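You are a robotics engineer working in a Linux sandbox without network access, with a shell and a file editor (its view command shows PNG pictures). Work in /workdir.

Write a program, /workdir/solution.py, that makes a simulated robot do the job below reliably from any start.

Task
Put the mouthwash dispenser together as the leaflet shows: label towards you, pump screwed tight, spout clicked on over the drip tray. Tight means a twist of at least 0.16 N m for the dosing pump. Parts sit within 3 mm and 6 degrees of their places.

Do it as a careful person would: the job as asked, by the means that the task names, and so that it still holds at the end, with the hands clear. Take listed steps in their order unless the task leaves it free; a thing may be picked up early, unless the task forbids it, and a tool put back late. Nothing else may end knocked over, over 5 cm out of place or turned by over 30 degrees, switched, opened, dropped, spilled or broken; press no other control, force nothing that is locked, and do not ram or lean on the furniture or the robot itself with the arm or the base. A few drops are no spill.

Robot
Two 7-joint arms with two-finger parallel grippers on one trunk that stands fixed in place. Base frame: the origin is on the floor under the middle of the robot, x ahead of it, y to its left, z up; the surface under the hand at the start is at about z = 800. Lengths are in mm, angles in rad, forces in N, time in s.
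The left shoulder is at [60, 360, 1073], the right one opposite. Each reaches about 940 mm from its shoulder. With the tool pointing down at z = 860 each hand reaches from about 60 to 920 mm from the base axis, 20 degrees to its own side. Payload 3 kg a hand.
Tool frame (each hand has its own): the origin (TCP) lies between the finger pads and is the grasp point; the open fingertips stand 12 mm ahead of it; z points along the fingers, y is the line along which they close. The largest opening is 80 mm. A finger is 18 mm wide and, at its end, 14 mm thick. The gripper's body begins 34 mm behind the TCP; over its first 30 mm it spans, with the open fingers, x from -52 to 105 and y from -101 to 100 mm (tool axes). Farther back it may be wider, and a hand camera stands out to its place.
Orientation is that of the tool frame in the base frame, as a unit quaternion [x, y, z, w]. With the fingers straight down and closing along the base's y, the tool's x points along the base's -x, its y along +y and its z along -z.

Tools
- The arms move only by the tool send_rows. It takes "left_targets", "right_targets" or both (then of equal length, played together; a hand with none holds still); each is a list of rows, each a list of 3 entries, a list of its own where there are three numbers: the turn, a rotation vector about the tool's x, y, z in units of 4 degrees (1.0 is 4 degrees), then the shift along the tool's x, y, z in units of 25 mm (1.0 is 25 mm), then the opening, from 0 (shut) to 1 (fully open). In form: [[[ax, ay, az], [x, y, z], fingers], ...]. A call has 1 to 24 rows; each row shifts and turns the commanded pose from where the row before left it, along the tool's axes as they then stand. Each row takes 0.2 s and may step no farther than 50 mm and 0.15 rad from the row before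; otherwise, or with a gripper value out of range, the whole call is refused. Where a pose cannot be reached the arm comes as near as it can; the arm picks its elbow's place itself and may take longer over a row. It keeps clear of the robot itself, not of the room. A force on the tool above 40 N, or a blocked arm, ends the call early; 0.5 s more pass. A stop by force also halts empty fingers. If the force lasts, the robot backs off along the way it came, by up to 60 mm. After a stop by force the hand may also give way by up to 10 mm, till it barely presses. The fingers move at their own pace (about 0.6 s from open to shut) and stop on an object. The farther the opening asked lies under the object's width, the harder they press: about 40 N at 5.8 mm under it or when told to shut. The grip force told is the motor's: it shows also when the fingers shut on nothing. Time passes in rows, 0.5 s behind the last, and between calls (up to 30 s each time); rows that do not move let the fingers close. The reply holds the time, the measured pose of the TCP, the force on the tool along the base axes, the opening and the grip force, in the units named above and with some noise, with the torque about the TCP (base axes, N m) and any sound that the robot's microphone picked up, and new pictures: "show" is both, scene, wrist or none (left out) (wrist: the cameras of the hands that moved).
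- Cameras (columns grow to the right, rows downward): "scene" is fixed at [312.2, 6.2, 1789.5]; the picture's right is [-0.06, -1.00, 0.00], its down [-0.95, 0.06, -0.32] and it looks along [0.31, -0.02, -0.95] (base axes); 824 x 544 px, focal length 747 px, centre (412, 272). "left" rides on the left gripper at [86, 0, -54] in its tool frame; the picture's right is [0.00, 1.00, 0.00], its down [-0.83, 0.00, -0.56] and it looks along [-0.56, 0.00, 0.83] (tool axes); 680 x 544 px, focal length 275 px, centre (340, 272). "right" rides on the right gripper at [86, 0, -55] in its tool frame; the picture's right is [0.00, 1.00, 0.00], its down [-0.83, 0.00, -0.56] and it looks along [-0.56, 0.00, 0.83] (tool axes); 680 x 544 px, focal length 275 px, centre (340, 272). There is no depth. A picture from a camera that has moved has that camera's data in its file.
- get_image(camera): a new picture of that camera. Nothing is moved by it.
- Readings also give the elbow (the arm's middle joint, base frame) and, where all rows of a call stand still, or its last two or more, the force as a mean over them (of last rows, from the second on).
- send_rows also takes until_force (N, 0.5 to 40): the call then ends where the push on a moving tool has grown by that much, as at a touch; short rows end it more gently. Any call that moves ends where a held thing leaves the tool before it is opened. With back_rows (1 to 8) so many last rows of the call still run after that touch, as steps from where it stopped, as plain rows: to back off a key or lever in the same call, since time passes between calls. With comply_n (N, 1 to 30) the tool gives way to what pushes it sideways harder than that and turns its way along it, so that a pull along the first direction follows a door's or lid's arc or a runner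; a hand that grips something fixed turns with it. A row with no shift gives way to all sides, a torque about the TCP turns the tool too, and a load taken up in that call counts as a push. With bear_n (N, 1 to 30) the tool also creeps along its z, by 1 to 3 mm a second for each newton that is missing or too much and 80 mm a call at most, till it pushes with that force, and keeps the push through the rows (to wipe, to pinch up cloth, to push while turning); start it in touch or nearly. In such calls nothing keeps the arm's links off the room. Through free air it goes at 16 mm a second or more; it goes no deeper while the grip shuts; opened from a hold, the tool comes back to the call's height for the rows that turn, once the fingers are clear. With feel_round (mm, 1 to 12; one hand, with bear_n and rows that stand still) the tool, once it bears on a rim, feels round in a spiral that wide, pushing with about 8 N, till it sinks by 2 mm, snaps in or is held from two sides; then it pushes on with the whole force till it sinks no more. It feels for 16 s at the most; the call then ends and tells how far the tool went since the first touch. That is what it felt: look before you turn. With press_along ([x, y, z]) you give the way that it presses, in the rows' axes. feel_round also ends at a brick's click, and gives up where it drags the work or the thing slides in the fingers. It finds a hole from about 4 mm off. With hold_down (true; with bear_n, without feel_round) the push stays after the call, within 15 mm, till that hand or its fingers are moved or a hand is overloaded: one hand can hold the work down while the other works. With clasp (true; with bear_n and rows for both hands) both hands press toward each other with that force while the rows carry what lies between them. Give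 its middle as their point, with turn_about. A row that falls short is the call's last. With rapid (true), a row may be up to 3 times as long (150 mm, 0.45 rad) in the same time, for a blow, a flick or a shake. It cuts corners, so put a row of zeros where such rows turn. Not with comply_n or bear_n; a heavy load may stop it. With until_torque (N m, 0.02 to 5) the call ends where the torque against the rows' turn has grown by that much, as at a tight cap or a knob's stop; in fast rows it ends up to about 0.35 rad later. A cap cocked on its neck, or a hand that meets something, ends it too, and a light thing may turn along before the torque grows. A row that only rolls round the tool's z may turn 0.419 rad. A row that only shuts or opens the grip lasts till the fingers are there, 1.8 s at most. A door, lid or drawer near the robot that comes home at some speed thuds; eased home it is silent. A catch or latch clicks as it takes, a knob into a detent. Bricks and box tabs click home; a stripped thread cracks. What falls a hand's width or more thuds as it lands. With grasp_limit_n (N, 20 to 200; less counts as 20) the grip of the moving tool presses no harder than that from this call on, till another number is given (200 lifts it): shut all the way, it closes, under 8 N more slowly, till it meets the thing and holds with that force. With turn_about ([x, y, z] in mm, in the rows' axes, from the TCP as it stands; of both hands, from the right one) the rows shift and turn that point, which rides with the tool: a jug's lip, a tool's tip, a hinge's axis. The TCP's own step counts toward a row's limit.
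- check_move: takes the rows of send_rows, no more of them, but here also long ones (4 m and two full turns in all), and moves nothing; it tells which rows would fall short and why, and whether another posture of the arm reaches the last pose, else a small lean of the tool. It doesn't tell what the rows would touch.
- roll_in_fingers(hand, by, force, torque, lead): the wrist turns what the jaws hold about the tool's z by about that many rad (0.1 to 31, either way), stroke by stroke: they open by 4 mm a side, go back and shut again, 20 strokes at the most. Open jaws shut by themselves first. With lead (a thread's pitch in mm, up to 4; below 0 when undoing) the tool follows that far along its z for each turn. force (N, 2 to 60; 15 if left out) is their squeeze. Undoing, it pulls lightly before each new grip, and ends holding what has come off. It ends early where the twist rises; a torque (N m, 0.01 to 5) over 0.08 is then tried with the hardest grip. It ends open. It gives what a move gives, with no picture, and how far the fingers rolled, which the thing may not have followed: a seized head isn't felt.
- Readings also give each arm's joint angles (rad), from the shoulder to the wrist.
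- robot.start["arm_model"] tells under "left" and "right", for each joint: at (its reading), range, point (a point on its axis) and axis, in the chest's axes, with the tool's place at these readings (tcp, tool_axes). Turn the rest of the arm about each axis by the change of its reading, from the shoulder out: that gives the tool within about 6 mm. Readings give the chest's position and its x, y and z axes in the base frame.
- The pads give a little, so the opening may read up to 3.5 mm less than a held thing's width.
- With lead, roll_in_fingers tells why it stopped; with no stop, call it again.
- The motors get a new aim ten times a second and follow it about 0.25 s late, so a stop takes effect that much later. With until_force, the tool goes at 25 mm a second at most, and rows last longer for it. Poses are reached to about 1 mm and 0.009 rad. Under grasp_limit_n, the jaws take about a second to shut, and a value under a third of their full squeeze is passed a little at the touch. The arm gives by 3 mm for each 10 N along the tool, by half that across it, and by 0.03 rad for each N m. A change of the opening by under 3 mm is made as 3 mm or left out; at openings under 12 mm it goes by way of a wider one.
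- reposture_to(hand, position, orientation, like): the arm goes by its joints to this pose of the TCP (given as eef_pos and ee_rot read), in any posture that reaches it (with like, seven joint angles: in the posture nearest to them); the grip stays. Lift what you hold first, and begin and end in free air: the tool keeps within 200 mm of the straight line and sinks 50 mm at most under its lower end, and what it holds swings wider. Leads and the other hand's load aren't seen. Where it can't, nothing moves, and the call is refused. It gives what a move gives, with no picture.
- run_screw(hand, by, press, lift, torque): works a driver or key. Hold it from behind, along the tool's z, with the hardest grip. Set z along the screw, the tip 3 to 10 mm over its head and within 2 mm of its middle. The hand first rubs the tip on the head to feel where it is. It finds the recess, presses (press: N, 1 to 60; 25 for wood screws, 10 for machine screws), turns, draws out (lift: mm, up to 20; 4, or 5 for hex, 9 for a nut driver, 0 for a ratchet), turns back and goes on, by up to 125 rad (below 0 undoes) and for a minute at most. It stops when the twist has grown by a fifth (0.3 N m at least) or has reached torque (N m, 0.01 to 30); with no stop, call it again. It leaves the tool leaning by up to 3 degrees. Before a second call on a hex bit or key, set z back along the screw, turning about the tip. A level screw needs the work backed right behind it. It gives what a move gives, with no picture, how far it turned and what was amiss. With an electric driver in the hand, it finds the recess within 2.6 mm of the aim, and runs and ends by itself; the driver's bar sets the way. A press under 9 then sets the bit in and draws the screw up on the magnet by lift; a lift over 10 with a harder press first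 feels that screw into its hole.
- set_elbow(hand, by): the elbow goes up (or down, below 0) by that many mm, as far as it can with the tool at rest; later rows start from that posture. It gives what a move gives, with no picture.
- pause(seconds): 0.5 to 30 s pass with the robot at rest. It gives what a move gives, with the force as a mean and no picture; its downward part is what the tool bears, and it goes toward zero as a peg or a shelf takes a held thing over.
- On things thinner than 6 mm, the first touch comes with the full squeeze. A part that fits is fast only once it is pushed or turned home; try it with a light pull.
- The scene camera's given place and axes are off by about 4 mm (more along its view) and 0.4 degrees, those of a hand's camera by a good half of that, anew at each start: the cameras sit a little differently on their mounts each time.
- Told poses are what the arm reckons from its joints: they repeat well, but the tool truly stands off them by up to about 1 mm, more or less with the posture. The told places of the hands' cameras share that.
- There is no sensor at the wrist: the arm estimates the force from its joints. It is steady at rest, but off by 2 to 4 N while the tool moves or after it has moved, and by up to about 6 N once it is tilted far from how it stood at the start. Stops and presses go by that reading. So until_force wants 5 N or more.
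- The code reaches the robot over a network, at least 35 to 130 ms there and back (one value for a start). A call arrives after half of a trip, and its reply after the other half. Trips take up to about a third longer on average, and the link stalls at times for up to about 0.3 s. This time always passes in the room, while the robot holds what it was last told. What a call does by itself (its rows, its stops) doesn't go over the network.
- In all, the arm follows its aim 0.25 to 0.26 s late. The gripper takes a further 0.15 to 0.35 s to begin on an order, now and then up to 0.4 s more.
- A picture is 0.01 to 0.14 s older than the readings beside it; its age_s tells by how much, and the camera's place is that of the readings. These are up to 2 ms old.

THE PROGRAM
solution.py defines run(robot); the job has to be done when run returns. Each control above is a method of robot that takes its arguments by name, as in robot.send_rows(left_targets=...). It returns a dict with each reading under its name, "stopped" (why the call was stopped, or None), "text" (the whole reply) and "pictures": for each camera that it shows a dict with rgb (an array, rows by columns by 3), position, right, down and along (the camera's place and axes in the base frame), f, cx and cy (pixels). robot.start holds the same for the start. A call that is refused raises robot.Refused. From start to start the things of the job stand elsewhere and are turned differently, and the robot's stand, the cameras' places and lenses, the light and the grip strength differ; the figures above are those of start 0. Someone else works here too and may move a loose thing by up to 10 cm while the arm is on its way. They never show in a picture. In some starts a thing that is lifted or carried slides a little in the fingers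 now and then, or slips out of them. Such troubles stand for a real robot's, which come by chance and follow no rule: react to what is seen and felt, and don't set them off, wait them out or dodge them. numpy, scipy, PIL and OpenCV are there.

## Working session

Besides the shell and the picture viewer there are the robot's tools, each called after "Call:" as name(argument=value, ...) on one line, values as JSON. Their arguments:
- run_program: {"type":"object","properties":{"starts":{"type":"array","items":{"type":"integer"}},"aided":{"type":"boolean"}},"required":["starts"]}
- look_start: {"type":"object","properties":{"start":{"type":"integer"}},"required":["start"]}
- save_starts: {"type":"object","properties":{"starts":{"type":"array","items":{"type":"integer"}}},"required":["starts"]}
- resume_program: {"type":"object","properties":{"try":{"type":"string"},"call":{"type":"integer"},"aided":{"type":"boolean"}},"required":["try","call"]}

Start 0 reads:
clock: 0.0
left_eef_pos: [625.1, 255.0, 1099.9]
left_ee_rot: [0.0, 1.0, 0.0, 0.0]
left_ft_force: [0.0, 0.0, 0.0]
left_moment: [0.0, 0.0, 0.0]
left_gripper_width: 80.0
left_grip_force: 0.1
left_joint angles: [0.122, 0.061, 0.063, 1.918, -0.003, 1.162, 0.187]
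left_elbow: [160.0, 342.1, 1383.2]
right_eef_pos: [562.8, -239.4, 1117.1]
right_ee_rot: [-0.001, 1.0, -0.001, 0.0]
right_ft_force: [0.0, 0.0, 0.0]
right_moment: [0.0, 0.0, 0.0]
right_gripper_width: 80.0
right_grip_force: 0.1
right_joint angles: [0.131, -0.124, 0.101, 2.091, 0.012, 1.175, 0.223]
right_elbow: [101.0, -346.0, 1397.1]
chest position: [0.1, 0.0, 1073.0]
chest axes: [[1.0, 0.0, 0.0], [0.0, 1.0, 0.0], [0.0, 0.0, 1.0]]
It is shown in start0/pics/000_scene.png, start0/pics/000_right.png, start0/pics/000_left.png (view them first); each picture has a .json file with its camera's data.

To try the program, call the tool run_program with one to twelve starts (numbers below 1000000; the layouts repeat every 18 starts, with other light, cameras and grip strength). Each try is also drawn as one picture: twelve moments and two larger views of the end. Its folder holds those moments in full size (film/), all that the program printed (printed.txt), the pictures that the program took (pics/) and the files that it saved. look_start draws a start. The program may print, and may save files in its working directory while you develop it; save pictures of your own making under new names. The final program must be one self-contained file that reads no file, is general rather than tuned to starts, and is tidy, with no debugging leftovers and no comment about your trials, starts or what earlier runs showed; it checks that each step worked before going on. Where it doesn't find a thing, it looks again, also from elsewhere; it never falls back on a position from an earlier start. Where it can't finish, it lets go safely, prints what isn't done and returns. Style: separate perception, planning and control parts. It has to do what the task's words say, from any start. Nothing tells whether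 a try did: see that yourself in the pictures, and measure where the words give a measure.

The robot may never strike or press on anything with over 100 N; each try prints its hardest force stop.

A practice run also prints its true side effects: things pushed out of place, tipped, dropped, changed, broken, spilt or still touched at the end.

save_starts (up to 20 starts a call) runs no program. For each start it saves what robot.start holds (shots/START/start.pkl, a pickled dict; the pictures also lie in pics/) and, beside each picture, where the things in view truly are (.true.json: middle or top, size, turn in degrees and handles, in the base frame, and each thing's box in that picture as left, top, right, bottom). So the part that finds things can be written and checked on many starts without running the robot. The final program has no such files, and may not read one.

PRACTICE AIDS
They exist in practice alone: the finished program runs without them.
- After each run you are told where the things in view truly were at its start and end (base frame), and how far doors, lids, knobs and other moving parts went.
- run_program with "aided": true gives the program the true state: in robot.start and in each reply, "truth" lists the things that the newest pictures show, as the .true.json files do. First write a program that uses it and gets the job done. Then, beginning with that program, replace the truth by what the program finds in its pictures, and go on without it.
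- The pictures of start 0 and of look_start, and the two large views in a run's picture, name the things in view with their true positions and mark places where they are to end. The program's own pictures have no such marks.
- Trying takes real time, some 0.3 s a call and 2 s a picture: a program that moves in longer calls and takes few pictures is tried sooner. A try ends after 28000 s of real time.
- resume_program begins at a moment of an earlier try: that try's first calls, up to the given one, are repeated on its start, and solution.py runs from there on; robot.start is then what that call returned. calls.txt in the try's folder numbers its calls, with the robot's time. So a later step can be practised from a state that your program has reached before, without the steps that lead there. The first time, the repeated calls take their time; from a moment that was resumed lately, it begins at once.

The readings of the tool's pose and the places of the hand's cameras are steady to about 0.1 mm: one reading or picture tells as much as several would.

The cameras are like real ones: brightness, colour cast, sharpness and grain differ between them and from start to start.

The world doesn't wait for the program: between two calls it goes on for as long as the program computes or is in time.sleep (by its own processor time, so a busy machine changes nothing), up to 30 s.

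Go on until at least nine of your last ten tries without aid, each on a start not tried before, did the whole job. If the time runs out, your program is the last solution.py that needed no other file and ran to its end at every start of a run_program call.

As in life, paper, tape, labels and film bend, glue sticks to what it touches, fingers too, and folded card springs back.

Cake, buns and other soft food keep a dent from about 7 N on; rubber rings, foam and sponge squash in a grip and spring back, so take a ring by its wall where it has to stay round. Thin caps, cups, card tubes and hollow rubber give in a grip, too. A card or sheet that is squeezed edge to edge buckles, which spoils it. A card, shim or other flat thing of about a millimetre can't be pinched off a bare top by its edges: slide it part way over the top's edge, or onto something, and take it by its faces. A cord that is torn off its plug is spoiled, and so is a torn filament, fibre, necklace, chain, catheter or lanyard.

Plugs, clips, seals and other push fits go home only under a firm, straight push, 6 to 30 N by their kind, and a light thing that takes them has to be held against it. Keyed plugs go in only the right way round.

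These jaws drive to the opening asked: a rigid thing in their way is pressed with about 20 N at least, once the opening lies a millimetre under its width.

```bash
cd /workdir; ls -laR . | head -50; cat start0/pics/*.json; nproc; free -g; python3 -c "import cv2, scipy, numpy; print(cv2.__version__, scipy.__version__, numpy.__version__)"; python3 --version
```

```text
.:
total 16
drwxr-xr-x  4 agent agent 4096 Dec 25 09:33 .
drwxr-xr-x 22 root  root  4096 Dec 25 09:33 ..
drwxr-xr-x  2 agent agent 4096 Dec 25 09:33 pics
drwxr-xr-x  3 agent agent 4096 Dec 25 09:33 start0

./pics:
total 8
drwxr-xr-x 2 agent agent 4096 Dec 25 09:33 .
drwxr-xr-x 4 agent agent 4096 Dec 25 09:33 ..

./start0:
total 12
drwxr-xr-x 3 agent agent 4096 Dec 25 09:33 .
drwxr-xr-x 4 agent agent 4096 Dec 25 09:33 ..
drwxr-xr-x 2 agent agent 4096 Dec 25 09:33 pics

./start0/pics:
total 1600
drwxr-xr-x 2 agent agent   4096 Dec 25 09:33 .
drwxr-xr-x 3 agent agent   4096 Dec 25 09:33 ..
-rw-r--r-- 1 agent agent    195 Jan  1  1970 000_left.json
-rw-r--r-- 1 agent agent 507857 Jan  1  1970 000_left.png
-rw-r--r-- 1 agent agent    194 Jan  1  1970 000_right.json
-rw-r--r-- 1 agent agent 455534 Jan  1  1970 000_right.png
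-rw-r--r-- 1 agent agent    192 Jan  1  1970 000_scene.json
-rw-r--r-- 1 agent agent 648821 Jan  1  1970 000_scene.png
{"position": [539.2, 255.7, 1153.9], "right": [0.0006, 1.0, -0.0006], "down": [0.8268, -0.0002, 0.5625], "along": [0.5625, -0.0008, -0.8268], "f": 275.2, "cx": 340.0, "cy": 272.0, "age_s": 0.026}{"position": [478.2, -240.3, 1172.0], "right": [-0.002, 1.0, -0.0025], "down": [0.8271, 0.003, 0.5621], "along": [0.5621, -0.0009, -0.8271], "f": 275.2, "cx": 340.0, "cy": 272.0, "age_s": 0.025}{"position": [312.2, 6.2, 1789.5], "right": [-0.0632, -0.998, 0.0], "down": [-0.9472, 0.06, -0.3151], "along": [0.3145, -0.0199, -0.9491], "f": 747.3, "cx": 412.0, "cy": 272.0, "age_s": 0.051}2
               total        used        free      shared  buff/cache   available
Mem:               3           0           3           0           0           3
Swap:              0           0           0
4.12.0 1.16.1 2.3.5
Python 3.13.15
```

View /workdir/start0/pics/000_scene.png

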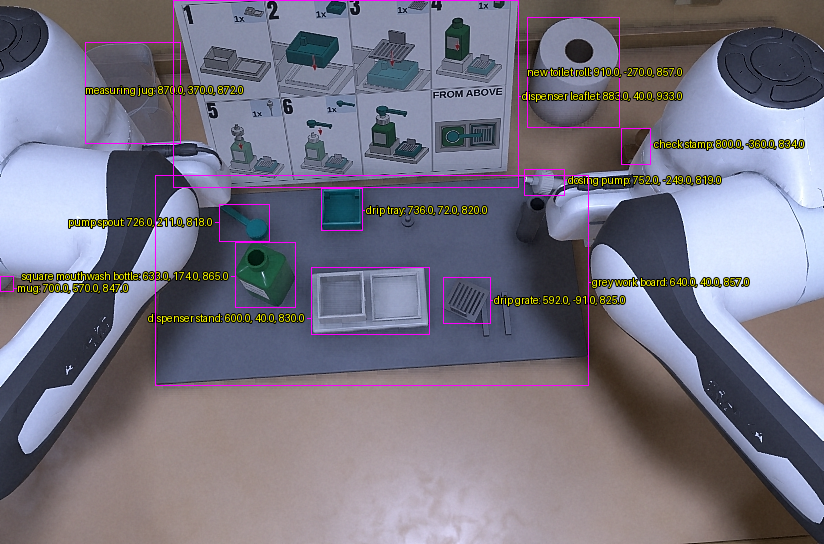

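View /workdir/start0/pics/000_right.png

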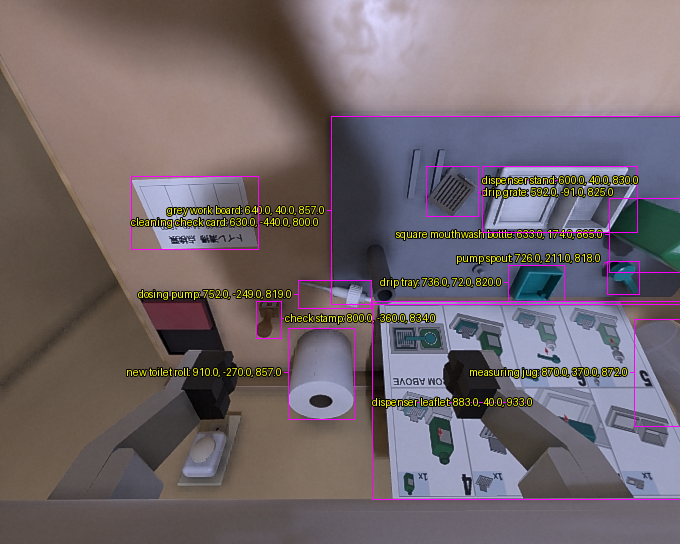

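View /workdir/start0/pics/000_left.png

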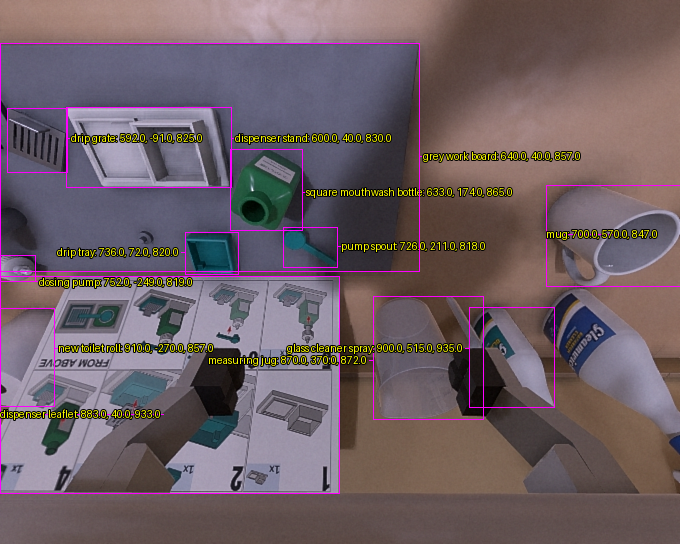

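Call:
save_starts(starts=[0,1,2,3,4,5,6,7,8,9,10,11,12,13,14,15,16,17])

```text
shots/0: start.pkl, pics/000_scene.true.json, pics/000_right.true.json, pics/000_left.true.json
shots/1: start.pkl, pics/000_scene.true.json, pics/000_right.true.json, pics/000_left.true.json
shots/2: start.pkl, pics/000_scene.true.json, pics/000_right.true.json, pics/000_left.true.json
shots/3: start.pkl, pics/000_scene.true.json, pics/000_right.true.json, pics/000_left.true.json
shots/4: start.pkl, pics/000_scene.true.json, pics/000_right.true.json, pics/000_left.true.json
shots/5: start.pkl, pics/000_scene.true.json, pics/000_right.true.json, pics/000_left.true.json
shots/6: start.pkl, pics/000_scene.true.json, pics/000_right.true.json, pics/000_left.true.json
shots/7: start.pkl, pics/000_scene.true.json, pics/000_right.true.json, pics/000_left.true.json
shots/8: start.pkl, pics/000_scene.true.json, pics/000_right.true.json, pics/000_left.true.json
shots/9: start.pkl, pics/000_scene.true.json, pics/000_right.true.json, pics/000_left.true.json
shots/10: start.pkl, pics/000_scene.true.json, pics/000_right.true.json, pics/000_left.true.json
shots/11: start.pkl, pics/000_scene.true.json, pics/000_right.true.json, pics/000_left.true.json
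shots/12: start.pkl, pics/000_scene.true.json, pics/000_right.true.json, pics/000_left.true.json
shots/13: start.pkl, pics/000_scene.true.json, pics/000_right.true.json, pics/000_left.true.json
shots/14: start.pkl, pics/000_scene.true.json, pics/000_right.true.json, pics/000_left.true.json
shots/15: start.pkl, pics/000_scene.true.json, pics/000_right.true.json, pics/000_left.true.json
shots/16: start.pkl, pics/000_scene.true.json, pics/000_right.true.json, pics/000_left.true.json
shots/17: start.pkl, pics/000_scene.true.json, pics/000_right.true.json, pics/000_left.true.json
```

```bash
cd /workdir; ls -R shots | head -30; cat shots/0/pics/*scene.true.json 2>/dev/null || find . -name "*.true.json" | head
```

```text
shots:
0
1
10
11
12
13
14
15
16
17
2
3
4
5
6
7
8
9

shots/0:
pics
start.pkl

shots/0/pics:
000_left.json
000_left.png
000_left.true.json
000_right.json
000_right.png
{"time_s": 0.0, "things": [{"name": "drip tray", "centre": [736.0, 72.0, 820.0], "size": [56.0, 56.0, 22.0], "yaw": 88.0, "tilt": 0, "foot_top_z": [809.0, 831.0], "box": [321, 188, 362, 230]}, {"name": "drip grate", "centre": [592.0, -91.0, 825.0], "size": [49.0, 49.0, 22.0], "yaw": 58.0, "tilt": 9, "foot_top_z": [809.0, 841.0], "box": [443, 277, 490, 323]}, {"name": "square mouthwash bottle", "centre": [633.0, 174.0, 865.0], "size": [52.0, 52.0, 113.0], "yaw": -119.0, "tilt": 0, "foot_top_z": [809.0, 922.0], "box": [235, 242, 295, 307]}, {"name": "dosing pump", "centre": [752.0, -249.0, 819.0], "size": [35.0, 35.0, 124.0], "yaw": -96.0, "tilt": 75, "foot_top_z": [785.0, 852.0], "box": [524, 169, 564, 195]}, {"name": "pump spout", "centre": [726.0, 211.0, 818.0], "size": [85.0, 30.0, 22.0], "yaw": 50.0, "tilt": 7, "foot_top_z": [802.0, 834.0], "box": [219, 204, 269, 241]}, {"name": "dispenser stand",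 "centre": [600.0, 40.0, 830.0], "size": [156.0, 84.0, 42.0], "yaw": -90.0, "tilt": 0, "foot_top_z": [809.0, 851.0], "box": [311, 267, 429, 334]}, {"name": "measuring jug", "centre": [870.0, 370.0, 872.0], "size": [173.0, 120.0, 145.0], "yaw": 140.0, "tilt": 0, "foot_top_z": [800.0, 945.0], "handles": [[808.0, 422.0, 880.0]], "box": [85, 42, 180, 143]}, {"name": "grey work board", "centre": [640.0, 40.0, 857.0], "size": [580.0, 270.0, 115.0], "yaw": -90.0, "tilt": 0, "foot_top_z": [800.0, 915.0], "box": [155, 175, 588, 385]}, {"name": "cleaning check card", "centre": [630.0, -440.0, 800.0], "size": [148.0, 105.0, 1.0], "yaw": -88.0, "tilt": 0, "foot_top_z": [800.0, 801.0]}, {"name": "check stamp", "centre": [800.0, -360.0, 834.0], "size": [34.0, 26.0, 69.0], "yaw": -90.0, "tilt": 0, "foot_top_z": [800.0, 869.0], "box": [621, 128, 650, 164]}, {"name": "dispenser leaflet", "centre": [883.0, 40.0, 933.0], "size": [420.0, 193.0, 265.0], "yaw": -90.0, "tilt": 0, "foot_top_z": [800.0, 1065.0], "box": [173, 0, 518, 187]}, {"name": "mug", "centre": [700.0, 570.0, 847.0], "size": [116.0, 78.0, 95.0], "yaw": 0.0, "tilt": 0, "foot_top_z": [800.0, 895.0], "handles": [[754.0, 570.0, 855.0]], "box": [0, 276, 13, 291]}, {"name": "glass cleaner spray", "centre": [900.0, 515.0, 935.0], "size": [111.0, 58.0, 270.0], "yaw": 0.0, "tilt": 0, "foot_top_z": [800.0, 1070.0]}, {"name": "new toilet roll", "centre": [910.0, -270.0, 857.0], "size": [110.0, 110.0, 114.0], "yaw": 0.0, "tilt": 0, "foot_top_z": [800.0, 914.0], "box": [527, 17, 619, 127]}]}
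```

```bash
cd /workdir; cat > dump.py <<'E'
import json,pickle,sys
import numpy as np
for s in range(18):
    d=pickle.load(open(f'shots/{s}/start.pkl','rb'))
    t={}
    for c in ('scene','left','right'):
        for th in json.load(open(f'shots/{s}/pics/000_{c}.true.json'))['things']:
            t[th['name']]=th
    print('---',s, d['left_eef_pos'], d['right_eef_pos'], d['pictures']['scene']['position'],d['pictures']['scene']['f'])
    for n in ('grey work board','dispenser stand','drip tray','drip grate','square mouthwash bottle','dosing pump','pump spout','dispenser leaflet'):
        if n in t:
            th=t[n]; print('   %-25s'%n,th['centre'],th['size'],th['yaw'],th['tilt'],th['foot_top_z'])
    print('   others',[ (n,t[n]['centre']) for n in t if n not in ('grey work board','dispenser stand','drip tray','drip grate','square mouthwash bottle','dosing pump','pump spout','dispenser leaflet')])
d=pickle.load(open(f'shots/0/start.pkl','rb'))
for k,v in d.items():
    if k!='pictures': print(k,v)
E
python3 dump.py
```

```text
--- 0 [625.1, 255.0, 1099.9] [562.8, -239.4, 1117.1] [ 312.2    6.2 1789.5] 747.3
   grey work board           [640.0, 40.0, 857.0] [580.0, 270.0, 115.0] -90.0 0 [800.0, 915.0]
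   dispenser stand           [600.0, 40.0, 830.0] [156.0, 84.0, 42.0] -90.0 0 [809.0, 851.0]
   drip tray                 [736.0, 72.0, 820.0] [56.0, 56.0, 22.0] 88.0 0 [809.0, 831.0]
   drip grate                [592.0, -91.0, 825.0] [49.0, 49.0, 22.0] 58.0 9 [809.0, 841.0]
   square mouthwash bottle   [633.0, 174.0, 865.0] [52.0, 52.0, 113.0] -119.0 0 [809.0, 922.0]
   dosing pump               [752.0, -249.0, 819.0] [35.0, 35.0, 124.0] -96.0 75 [785.0, 852.0]
   pump spout                [726.0, 211.0, 818.0] [85.0, 30.0, 22.0] 50.0 7 [802.0, 834.0]
   dispenser leaflet         [883.0, 40.0, 933.0] [420.0, 193.0, 265.0] -90.0 0 [800.0, 1065.0]
   others [('measuring jug', [870.0, 370.0, 872.0]), ('cleaning check card', [630.0, -440.0, 800.0]), ('check stamp', [800.0, -360.0, 834.0]), ('mug', [700.0, 570.0, 847.0]), ('glass cleaner spray', [900.0, 515.0, 935.0]), ('new toilet roll', [910.0, -270.0, 857.0])]
--- 1 [531.8, 152.2, 1099.7] [478.1, -257.3, 1136.3] [   3.9 -899.5 1637.6] 747.3
   grey work board           [640.0, -110.0, 857.0] [580.0, 270.0, 115.0] -90.0 0 [800.0, 915.0]
   dispenser stand           [600.0, -110.0, 830.0] [156.0, 84.0, 42.0] -90.0 0 [809.0, 851.0]
   drip tray                 [667.0, 124.0, 820.0] [56.0, 56.0, 22.0] -80.0 0 [809.0, 831.0]
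   drip grate                [740.0, -255.0, 820.0] [49.0, 49.0, 22.0] 80.0 0 [809.0, 831.0]
   square mouthwash bottle   [557.0, 12.0, 865.0] [52.0, 52.0, 113.0] 168.0 0 [809.0, 922.0]
   dosing pump               [523.0, -307.0, 817.0] [35.0, 35.0, 124.0] -110.0 89 [792.0, 842.0]
   pump spout                [710.0, -44.0, 818.0] [85.0, 30.0, 22.0] -157.0 7 [802.0, 834.0]
   others [('glass cleaner spray trigger', [863.0, 365.0, 1025.0]), ('mug', [700.0, 420.0, 847.0]), ('measuring jug', [870.0, 220.0, 872.0])]
--- 2 [662.9, 212.6, 1129.5] [467.7, -228.5, 1152.6] [ 400.4 -633.2 1452.4] 703.5
   grey work board           [740.0, -10.0, 857.0] [580.0, 270.0, 115.0] -90.0 0 [800.0, 915.0]
   dispenser stand           [700.0, -10.0, 830.0] [156.0, 84.0, 42.0] -90.0 0 [809.0, 851.0]
   drip tray                 [779.0, 208.0, 820.0] [56.0, 56.0, 22.0] -75.0 0 [809.0, 831.0]
   drip grate                [755.0, 112.0, 820.0] [49.0, 49.0, 22.0] 91.0 0 [809.0, 831.0]
   square mouthwash bottle   [744.0, -152.0, 865.0] [52.0, 52.0, 113.0] -91.0 0 [809.0, 922.0]
   dosing pump               [787.0, -268.0, 822.0] [35.0, 35.0, 124.0] -22.0 80 [794.0, 849.0]
   pump spout                [841.0, -236.0, 818.0] [85.0, 30.0, 22.0] -90.0 7 [802.0, 834.0]
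   others [('glass cleaner spray trigger', [963.0, 465.0, 1025.0]), ('measuring jug', [970.0, 320.0, 872.0]), ('mug', [800.0, 520.0, 847.0])]
--- 3 [520.7, 452.8, 1089.3] [655.0, -119.1, 1143.2] [ 362.7  219.9 1784.3] 578.5
   grey work board           [740.0, 90.0, 857.0] [580.0, 270.0, 115.0] -90.0 0 [800.0, 915.0]
   dispenser stand           [700.0, 90.0, 830.0] [156.0, 84.0, 42.0] -90.0 0 [809.0, 851.0]
   drip tray                 [594.0, 336.0, 818.0] [56.0, 56.0, 22.0] -140.0 11 [800.0, 836.0]
   drip grate                [618.0, 137.0, 820.0] [49.0, 49.0, 22.0] 178.0 0 [809.0, 831.0]
   square mouthwash bottle   [795.0, 184.0, 865.0] [52.0, 52.0, 113.0] 49.0 0 [809.0, 922.0]
   dosing pump               [620.0, -6.0, 822.0] [35.0, 35.0, 124.0] -96.0 80 [794.0, 849.0]
   pump spout                [797.0, 311.0, 818.0] [85.0, 30.0, 22.0] 41.0 7 [802.0, 834.0]
   others [('mug', [800.0, 620.0, 847.0]), ('check stamp', [900.0, -310.0, 834.0]), ('cleaning check card', [730.0, -390.0, 800.0])]
--- 4 [526.6, 150.3, 1102.3] [580.3, -276.4, 1075.9] [  27.1 -848.8 2158.4] 747.3
   grey work board           [740.0, -60.0, 857.0] [580.0, 270.0, 115.0] -90.0 0 [800.0, 915.0]
   dispenser stand           [700.0, -60.0, 830.0] [156.0, 84.0, 42.0] -90.0 0 [809.0, 851.0]
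   drip tray                 [693.0, 236.0, 819.0] [56.0, 56.0, 22.0] 146.0 12 [800.0, 838.0]
   drip grate                [673.0, -267.0, 825.0] [49.0, 49.0, 22.0] 27.0 9 [809.0, 841.0]
   square mouthwash bottle   [783.0, 47.0, 865.0] [52.0, 52.0, 113.0] -95.0 0 [809.0, 922.0]
   dosing pump               [620.0, -176.0, 822.0] [35.0, 35.0, 124.0] -97.0 80 [794.0, 849.0]
   pump spout                [666.0, 92.0, 818.0] [85.0, 30.0, 22.0] 173.0 7 [802.0, 834.0]
   others [('cleaning check card', [730.0, -540.0, 800.0]), ('check stamp', [900.0, -460.0, 834.0])]
--- 5 [494.1, 210.6, 1081.7] [531.0, -216.6, 1126.4] [ 279.  -631.5 1405.5] 747.3
   grey work board           [690.0, -60.0, 857.0] [580.0, 270.0, 115.0] -90.0 0 [800.0, 915.0]
   dispenser stand           [650.0, -60.0, 830.0] [156.0, 84.0, 42.0] -90.0 0 [809.0, 851.0]
   drip tray                 [571.0, 136.0, 820.0] [56.0, 56.0, 22.0] 108.0 0 [809.0, 831.0]
   drip grate                [681.0, 79.0, 820.0] [49.0, 49.0, 22.0] 65.0 0 [809.0, 831.0]
   square mouthwash bottle   [739.0, 165.0, 865.0] [52.0, 52.0, 113.0] 75.0 0 [809.0, 922.0]
   dosing pump               [671.0, -174.0, 822.0] [35.0, 35.0, 124.0] 177.0 80 [794.0, 849.0]
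   pump spout                [561.0, -151.0, 812.0] [85.0, 30.0, 22.0] -60.0 2 [800.0, 825.0]
   others [('mug', [750.0, 470.0, 847.0])]
--- 6 [531.6, 109.9, 1140.8] [518.8, -327.4, 1066.9] [ 185.4  486.1 1465.9] 747.3
   grey work board           [590.0, -60.0, 857.0] [580.0, 270.0, 115.0] -90.0 0 [800.0, 915.0]
   dispenser stand           [550.0, -60.0, 830.0] [156.0, 84.0, 42.0] -90.0 0 [809.0, 851.0]
   drip tray                 [451.0, -46.0, 819.0] [56.0, 56.0, 22.0] -91.0 18 [800.0, 839.0]
   drip grate                [690.0, -206.0, 820.0] [49.0, 49.0, 22.0] 77.0 0 [809.0, 831.0]
   square mouthwash bottle   [658.0, 37.0, 865.0] [52.0, 52.0, 113.0] -32.0 0 [809.0, 922.0]
   dosing pump               [565.0, -316.0, 822.0] [35.0, 35.0, 124.0] 174.0 80 [794.0, 849.0]
   pump spout                [681.0, -306.0, 818.0] [85.0, 30.0, 22.0] 127.0 7 [802.0, 834.0]
   dispenser leaflet         [833.0, -60.0, 933.0] [420.0, 193.0, 265.0] -90.0 0 [800.0, 1065.0]
   others [('cleaning check card', [580.0, -540.0, 800.0]), ('check stamp', [750.0, -460.0, 834.0]), ('new toilet roll', [860.0, -370.0, 857.0]), ('measuring jug', [820.0, 270.0, 872.0]), ('glass cleaner spray trigger', [813.0, 415.0, 1025.0])]
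--- 7 [646.4, 112.7, 1065.8] [481.0, -264.1, 1133.3] [ 399.6 -734.7 1365.8] 688.4
   grey work board           [740.0, -60.0, 857.0] [580.0, 270.0, 115.0] -90.0 0 [800.0, 915.0]
   dispenser stand           [700.0, -60.0, 830.0] [156.0, 84.0, 42.0] -90.0 0 [809.0, 851.0]
   drip tray                 [636.0, 155.0, 820.0] [56.0, 56.0, 22.0] -176.0 0 [809.0, 831.0]
   drip grate                [629.0, -224.0, 826.0] [49.0, 49.0, 22.0] 69.0 13 [808.0, 844.0]
   square mouthwash bottle   [841.0, 21.0, 865.0] [52.0, 52.0, 113.0] 11.0 0 [809.0, 922.0]
   dosing pump               [742.0, -269.0, 822.0] [35.0, 35.0, 124.0] 93.0 80 [794.0, 849.0]
   pump spout                [664.0, -314.0, 818.0] [85.0, 30.0, 22.0] -168.0 7 [802.0, 834.0]
   dispenser leaflet         [983.0, -60.0, 933.0] [420.0, 193.0, 265.0] -90.0 0 [800.0, 1065.0]
   others [('measuring jug', [970.0, 270.0, 872.0]), ('glass cleaner spray trigger', [963.0, 415.0, 1025.0]), ('mug', [800.0, 470.0, 847.0])]
--- 8 [561.4, 232.8, 1142.4] [494.2, -249.5, 1058.3] [ 409.2  610.9 1425.5] 747.3
   grey work board           [740.0, -10.0, 857.0] [580.0, 270.0, 115.0] -90.0 0 [800.0, 915.0]
   dispenser stand           [700.0, -10.0, 830.0] [156.0, 84.0, 42.0] -90.0 0 [809.0, 851.0]
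   drip tray                 [647.0, 129.0, 820.0] [56.0, 56.0, 22.0] -122.0 0 [809.0, 831.0]
   drip grate                [698.0, -142.0, 825.0] [49.0, 49.0, 22.0] 15.0 10 [809.0, 841.0]
   square mouthwash bottle   [752.0, 120.0, 865.0] [52.0, 52.0, 113.0] -72.0 0 [809.0, 922.0]
   dosing pump               [623.0, -148.0, 822.0] [35.0, 35.0, 124.0] 74.0 80 [794.0, 849.0]
   pump spout                [829.0, 96.0, 818.0] [85.0, 30.0, 22.0] 81.0 7 [802.0, 834.0]
   others [('cleaning check card', [730.0, -490.0, 800.0])]
--- 9 [552.4, 211.7, 1074.5] [491.7, -151.1, 1159.0] [ 448.  -550.  1576.5] 741.8
   grey work board           [690.0, 40.0, 857.0] [580.0, 270.0, 115.0] -90.0 0 [800.0, 915.0]
   dispenser stand           [650.0, 40.0, 830.0] [156.0, 84.0, 42.0] -90.0 0 [809.0, 851.0]
   drip tray                 [551.0, 195.0, 819.0] [56.0, 56.0, 22.0] -16.0 15 [800.0, 839.0]
   drip grate                [636.0, -97.0, 825.0] [49.0, 49.0, 22.0] 94.0 12 [809.0, 841.0]
   square mouthwash bottle   [771.0, 81.0, 865.0] [52.0, 52.0, 113.0] 3.0 0 [809.0, 922.0]
   dosing pump               [688.0, -208.0, 822.0] [35.0, 35.0, 124.0] -21.0 80 [794.0, 849.0]
   pump spout                [701.0, 209.0, 818.0] [85.0, 30.0, 22.0] -150.0 7 [802.0, 834.0]
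   others []
--- 10 [466.0, 255.8, 1150.8] [602.4, -220.5, 1061.2] [-373.1  958.5 1802.6] 747.3
   grey work board           [740.0, 90.0, 857.0] [580.0, 270.0, 115.0] -90.0 0 [800.0, 915.0]
   dispenser stand           [700.0, 90.0, 830.0] [156.0, 84.0, 42.0] -90.0 0 [809.0, 851.0]
   drip tray                 [797.0, 264.0, 820.0] [56.0, 56.0, 22.0] 107.0 0 [809.0, 831.0]
   drip grate                [599.0, 87.0, 819.0] [49.0, 49.0, 22.0] 65.0 14 [800.0, 837.0]
   square mouthwash bottle   [829.0, 163.0, 865.0] [52.0, 52.0, 113.0] 125.0 0 [809.0, 922.0]
   dosing pump               [680.0, -167.0, 826.0] [35.0, 35.0, 124.0] 85.0 90 [809.0, 844.0]
   pump spout                [772.0, -38.0, 818.0] [85.0, 30.0, 22.0] 179.0 7 [802.0, 834.0]
   others [('cleaning check card', [730.0, -390.0, 800.0]), ('check stamp', [900.0, -310.0, 834.0])]
--- 11 [615.6, 188.3, 1150.7] [448.3, -269.9, 1073.9] [ 454.5 -505.3 1642. ] 667.7
   grey work board           [690.0, -110.0, 857.0] [580.0, 270.0, 115.0] -90.0 0 [800.0, 915.0]
   dispenser stand           [650.0, -110.0, 830.0] [156.0, 84.0, 42.0] -90.0 0 [809.0, 851.0]
   drip tray                 [580.0, 185.0, 819.0] [56.0, 56.0, 22.0] 131.0 13 [800.0, 839.0]
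   drip grate                [779.0, -14.0, 820.0] [49.0, 49.0, 22.0] 99.0 0 [809.0, 831.0]
   square mouthwash bottle   [632.0, 17.0, 865.0] [52.0, 52.0, 113.0] -151.0 0 [809.0, 922.0]
   dosing pump               [801.0, -89.0, 826.0] [35.0, 35.0, 124.0] -137.0 90 [808.0, 844.0]
   pump spout                [675.0, -280.0, 818.0] [85.0, 30.0, 22.0] 124.0 7 [802.0, 834.0]
   others [('glass cleaner spray trigger', [913.0, 365.0, 1025.0]), ('mug', [750.0, 420.0, 847.0]), ('bathroom cleaner spray trigger', [873.0, 485.0, 1025.0]), ('measuring jug', [920.0, 220.0, 872.0])]
--- 12 [635.5, 160.9, 1055.7] [490.5, -283.4, 1146.4] [ 276.8  638.6 1155.8] 747.3
   grey work board           [590.0, -110.0, 857.0] [580.0, 270.0, 115.0] -90.0 0 [800.0, 915.0]
   dispenser stand           [550.0, -110.0, 830.0] [156.0, 84.0, 42.0] -90.0 0 [809.0, 851.0]
   drip tray                 [670.0, 53.0, 820.0] [56.0, 56.0, 22.0] -71.0 0 [809.0, 831.0]
   drip grate                [683.0, -408.0, 818.0] [49.0, 49.0, 22.0] -79.0 16 [800.0, 836.0]
   square mouthwash bottle   [673.0, -44.0, 865.0] [52.0, 52.0, 113.0] 10.0 0 [809.0, 922.0]
   dosing pump               [513.0, -315.0, 824.0] [35.0, 35.0, 124.0] 75.0 85 [802.0, 847.0]
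   pump spout                [572.0, 101.0, 818.0] [85.0, 30.0, 22.0] -166.0 7 [802.0, 834.0]
   dispenser leaflet         [833.0, -110.0, 933.0] [420.0, 193.0, 265.0] -90.0 0 [800.0, 1065.0]
   others [('measuring jug', [820.0, 220.0, 872.0]), ('mug', [650.0, 420.0, 847.0]), ('glass cleaner spray', [850.0, 365.0, 935.0]), ('bathroom cleaner spray', [810.0, 485.0, 935.0])]
--- 13 [589.6, 233.3, 1093.9] [590.9, -313.4, 1115.9] [ 253.5 -646.2 1491.5] 747.3
   grey work board           [590.0, -110.0, 857.0] [580.0, 270.0, 115.0] -90.0 0 [800.0, 915.0]
   dispenser stand           [550.0, -110.0, 830.0] [156.0, 84.0, 42.0] -90.0 0 [809.0, 851.0]
   drip tray                 [551.0, 187.0, 819.0] [56.0, 56.0, 22.0] -146.0 12 [800.0, 838.0]
   drip grate                [641.0, -65.0, 820.0] [49.0, 49.0, 22.0] -173.0 0 [809.0, 831.0]
   square mouthwash bottle   [644.0, 115.0, 865.0] [52.0, 52.0, 113.0] -119.0 0 [809.0, 922.0]
   dosing pump               [454.0, -122.0, 819.0] [35.0, 35.0, 124.0] 138.0 75 [785.0, 852.0]
   pump spout                [694.0, -261.0, 818.0] [85.0, 30.0, 22.0] -80.0 7 [802.0, 834.0]
   dispenser leaflet         [833.0, -110.0, 933.0] [420.0, 193.0, 265.0] -90.0 0 [800.0, 1065.0]
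   others [('glass cleaner spray trigger', [813.0, 365.0, 1025.0]), ('mug', [650.0, 420.0, 847.0]), ('bathroom cleaner spray trigger', [773.0, 485.0, 1025.0]), ('measuring jug', [820.0, 220.0, 872.0]), ('glass cleaner spray', [850.0, 365.0, 935.0]), ('check stamp', [750.0, -510.0, 834.0]), ('new toilet roll', [860.0, -420.0, 857.0]), ('bathroom cleaner spray', [810.0, 485.0, 935.0])]
--- 14 [484.1, 185.0, 1135.0] [540.7, -215.0, 1077.7] [ 463.8  545.7 1568.5] 622.8
   grey work board           [740.0, -10.0, 857.0] [580.0, 270.0, 115.0] -90.0 0 [800.0, 915.0]
   dispenser stand           [700.0, -10.0, 830.0] [156.0, 84.0, 42.0] -90.0 0 [809.0, 851.0]
   drip tray                 [761.0, 176.0, 820.0] [56.0, 56.0, 22.0] -123.0 0 [809.0, 831.0]
   drip grate                [793.0, 16.0, 820.0] [49.0, 49.0, 22.0] 175.0 0 [809.0, 831.0]
   square mouthwash bottle   [662.0, 260.0, 865.0] [52.0, 52.0, 113.0] 59.0 0 [809.0, 922.0]
   dosing pump               [803.0, -306.0, 819.0] [35.0, 35.0, 124.0] -136.0 75 [785.0, 852.0]
   pump spout                [806.0, -57.0, 818.0] [85.0, 30.0, 22.0] 14.0 7 [802.0, 834.0]
   others [('cleaning check card', [730.0, -490.0, 800.0])]
--- 15 [573.9, 112.3, 1118.1] [458.3, -328.8, 1093.2] [ 401.1 -737.  1476.7] 747.3
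   grey work board           [690.0, -10.0, 857.0] [580.0, 270.0, 115.0] -90.0 0 [800.0, 915.0]
   dispenser stand           [650.0, -10.0, 830.0] [156.0, 84.0, 42.0] -90.0 0 [809.0, 851.0]
   drip tray                 [782.0, 114.0, 820.0] [56.0, 56.0, 22.0] 73.0 0 [809.0, 831.0]
   drip grate                [578.0, -134.0, 820.0] [49.0, 49.0, 22.0] -86.0 0 [809.0, 831.0]
   square mouthwash bottle   [779.0, 4.0, 865.0] [52.0, 52.0, 113.0] 128.0 0 [809.0, 922.0]
   dosing pump               [810.0, -324.0, 813.0] [35.0, 35.0, 124.0] -68.0 80 [780.0, 846.0]
   pump spout                [677.0, -257.0, 818.0] [85.0, 30.0, 22.0] -104.0 7 [802.0, 834.0]
   dispenser leaflet         [933.0, -10.0, 933.0] [420.0, 193.0, 265.0] -90.0 0 [800.0, 1065.0]
   others [('cleaning check card', [680.0, -490.0, 800.0])]
--- 16 [663.6, 176.6, 1061.3] [435.5, -325.6, 1102.0] [ 434.3 -730.2 1459.6] 656.7
   grey work board           [790.0, -110.0, 857.0] [580.0, 270.0, 115.0] -90.0 0 [800.0, 915.0]
   dispenser stand           [750.0, -110.0, 830.0] [156.0, 84.0, 42.0] -90.0 0 [809.0, 851.0]
   drip tray                 [700.0, 170.0, 820.0] [56.0, 56.0, 22.0] -93.0 0 [809.0, 831.0]
   drip grate                [749.0, -248.0, 826.0] [49.0, 49.0, 22.0] 50.0 10 [809.0, 843.0]
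   square mouthwash bottle   [789.0, 110.0, 865.0] [52.0, 52.0, 113.0] 83.0 0 [809.0, 922.0]
   dosing pump               [670.0, -315.0, 817.0] [35.0, 35.0, 124.0] 7.0 89 [798.0, 836.0]
   pump spout                [807.0, -372.0, 818.0] [85.0, 30.0, 22.0] -44.0 7 [802.0, 834.0]
   others [('mug', [850.0, 420.0, 847.0]), ('glass cleaner spray trigger', [1013.0, 365.0, 1025.0]), ('measuring jug', [1020.0, 220.0, 872.0]), ('bathroom cleaner spray trigger', [973.0, 485.0, 1025.0])]
--- 17 [460.8, 273.3, 1066.0] [608.1, -141.1, 1156.9] [-127.9  887.  2136.7] 747.3
   grey work board           [690.0, 90.0, 857.0] [580.0, 270.0, 115.0] -90.0 0 [800.0, 915.0]
   dispenser stand           [650.0, 90.0, 830.0] [156.0, 84.0, 42.0] -90.0 0 [809.0, 851.0]
   drip tray                 [545.0, 142.0, 818.0] [56.0, 56.0, 22.0] -33.0 11 [800.0, 837.0]
   drip grate                [557.0, -35.0, 820.0] [49.0, 49.0, 22.0] -104.0 0 [809.0, 831.0]
   square mouthwash bottle   [673.0, 319.0, 865.0] [52.0, 52.0, 113.0] 18.0 0 [809.0, 922.0]
   dosing pump               [740.0, 198.0, 822.0] [35.0, 35.0, 124.0] 156.0 80 [794.0, 849.0]
   pump spout                [793.0, 6.0, 818.0] [85.0, 30.0, 22.0] -105.0 7 [802.0, 834.0]
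   others [('cleaning check card', [680.0, -390.0, 800.0]), ('check stamp', [850.0, -310.0, 834.0])]
stopped None
text clock: 0.0
left_eef_pos: [625.1, 255.0, 1099.9]
left_ee_rot: [0.0, 1.0, 0.0, 0.0]
left_ft_force: [0.0, 0.0, 0.0]
left_moment: [0.0, 0.0, 0.0]
left_gripper_width: 80.0
left_grip_force: 0.1
left_joint angles: [0.122, 0.061, 0.063, 1.918, -0.003, 1.162, 0.187]
left_elbow: [160.0, 342.1, 1383.2]
right_eef_pos: [562.8, -239.4, 1117.1]
right_ee_rot: [-0.001, 1.0, -0.001, 0.0]
right_ft_force: [0.0, 0.0, 0.0]
right_moment: [0.0, 0.0, 0.0]
right_gripper_width: 80.0
right_grip_force: 0.1
right_joint angles: [0.131, -0.124, 0.101, 2.091, 0.012, 1.175, 0.223]
right_elbow: [101.0, -346.0, 1397.1]
chest position: [0.1, 0.0, 1073.0]
chest axes: [[1.0, 0.0, 0.0], [0.0, 1.0, 0.0], [0.0, 0.0, 1.0]]
clock 0.0
left_eef_pos [625.1, 255.0, 1099.9]
left_ee_rot [0.0, 1.0, 0.0, 0.0]
left_ft_force [0.0, 0.0, 0.0]
left_moment [0.0, 0.0, 0.0]
left_gripper_width 80.0
left_grip_force 0.1
left_joint angles [0.122, 0.061, 0.063, 1.918, -0.003, 1.162, 0.187]
left_elbow [160.0, 342.1, 1383.2]
right_eef_pos [562.8, -239.4, 1117.1]
right_ee_rot [-0.001, 1.0, -0.001, 0.0]
right_ft_force [0.0, 0.0, 0.0]
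right_moment [0.0, 0.0, 0.0]
right_gripper_width 80.0
right_grip_force 0.1
right_joint angles [0.131, -0.124, 0.101, 2.091, 0.012, 1.175, 0.223]
right_elbow [101.0, -346.0, 1397.1]
chest position [0.1, 0.0, 1073.0]
chest axes [[1.0, 0.0, 0.0], [0.0, 1.0, 0.0], [0.0, 0.0, 1.0]]
arm_model {'left': {'at': [0.1227, 0.06091, 0.06248, 1.91812, -0.00401, 1.16221, 0.18658], 'range': [[-2.86234, 2.86234], [-1.72788, 1.72788], [-2.86234, 2.86234], [0.10472, 3.03687], [-2.86234, 2.86234], [-0.57596, 3.12414], [-3.64774, 2.07694]], 'point': [[60.0, 360.0, 0.0], [60.0, 360.0, 0.0], [79.1, 357.6, 315.4], [160.0, 342.5, 310.4], [538.6, 271.3, 233.7], [538.6, 271.3, 233.7], [625.1, 254.9, 126.8]], 'axis': [[0.0, 0.0, -1.0], [0.1225, 0.9925, 0.0], [-0.0604, 0.0075, -0.9981], [0.1841, 0.9829, -0.0038], [-0.9019, 0.1704, 0.3968], [0.1856, 0.9826, -0.0002], [-0.0004, 0.0003, 1.0]], 'slides': [False, False, False, False, False, False, False], 'tcp': [625.2, 254.9, 26.8], 'tool_axes': [[-1.0, 0.0001, -0.0004], [0.0001, 1.0, -0.0003], [0.0004, -0.0003, -1.0]]}, 'right': {'at': [0.1302, -0.12392, 0.10158, 2.09125, 0.01152, 1.17391, 0.2241], 'range': [[-2.86234, 2.86234], [-1.72788, 1.72788], [-2.86234, 2.86234], [0.10472, 3.03687], [-2.86234, 2.86234], [-0.57596, 3.12414], [-3.64774, 2.07694]], 'point': [[60.0, -360.0, 0.0], [60.0, -360.0, 0.0], [21.3, -365.1, 313.6], [100.9, -346.2, 323.7], [476.9, -258.7, 251.2], [476.9, -258.7, 251.2], [562.7, -239.1, 144.2]], 'axis': [[0.0, 0.0, 1.0], [-0.1298, 0.9915, 0.0], [-0.1226, -0.016, 0.9923], [-0.229, 0.9734, -0.0125], [0.8987, 0.2064, -0.3868], [-0.2246, 0.9744, -0.0019], [0.0001, -0.002, -1.0]], 'slides': [False, False, False, False, False, False, False], 'tcp': [562.7, -239.3, 44.2], 'tool_axes': [[-1.0, -0.0025, -0.0001], [-0.0025, 1.0, -0.002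], [0.0001, -0.002, -1.0]]}}
```

```bash
cd /workdir; mkdir -p v; python3 -c "
import pickle,cv2,numpy as np
ims=[pickle.load(open(f'shots/{s}/start.pkl','rb'))['pictures']['scene']['rgb'] for s in range(18)]
for k in range(3):
    a=ims[6*k:6*k+6]
    m=np.vstack([np.hstack(a[i:i+2]) for i in (0,2,4)])
    cv2.imwrite(f'v/m{k}.png',m[...,::-1])
im=ims[0]
cv2.imwrite('v/leaf.png',cv2.resize(im[0:200,160:530,::-1],None,fx=4,fy=4,interpolation=cv2.INTER_CUBIC))
"
```

```text
(no output)
```

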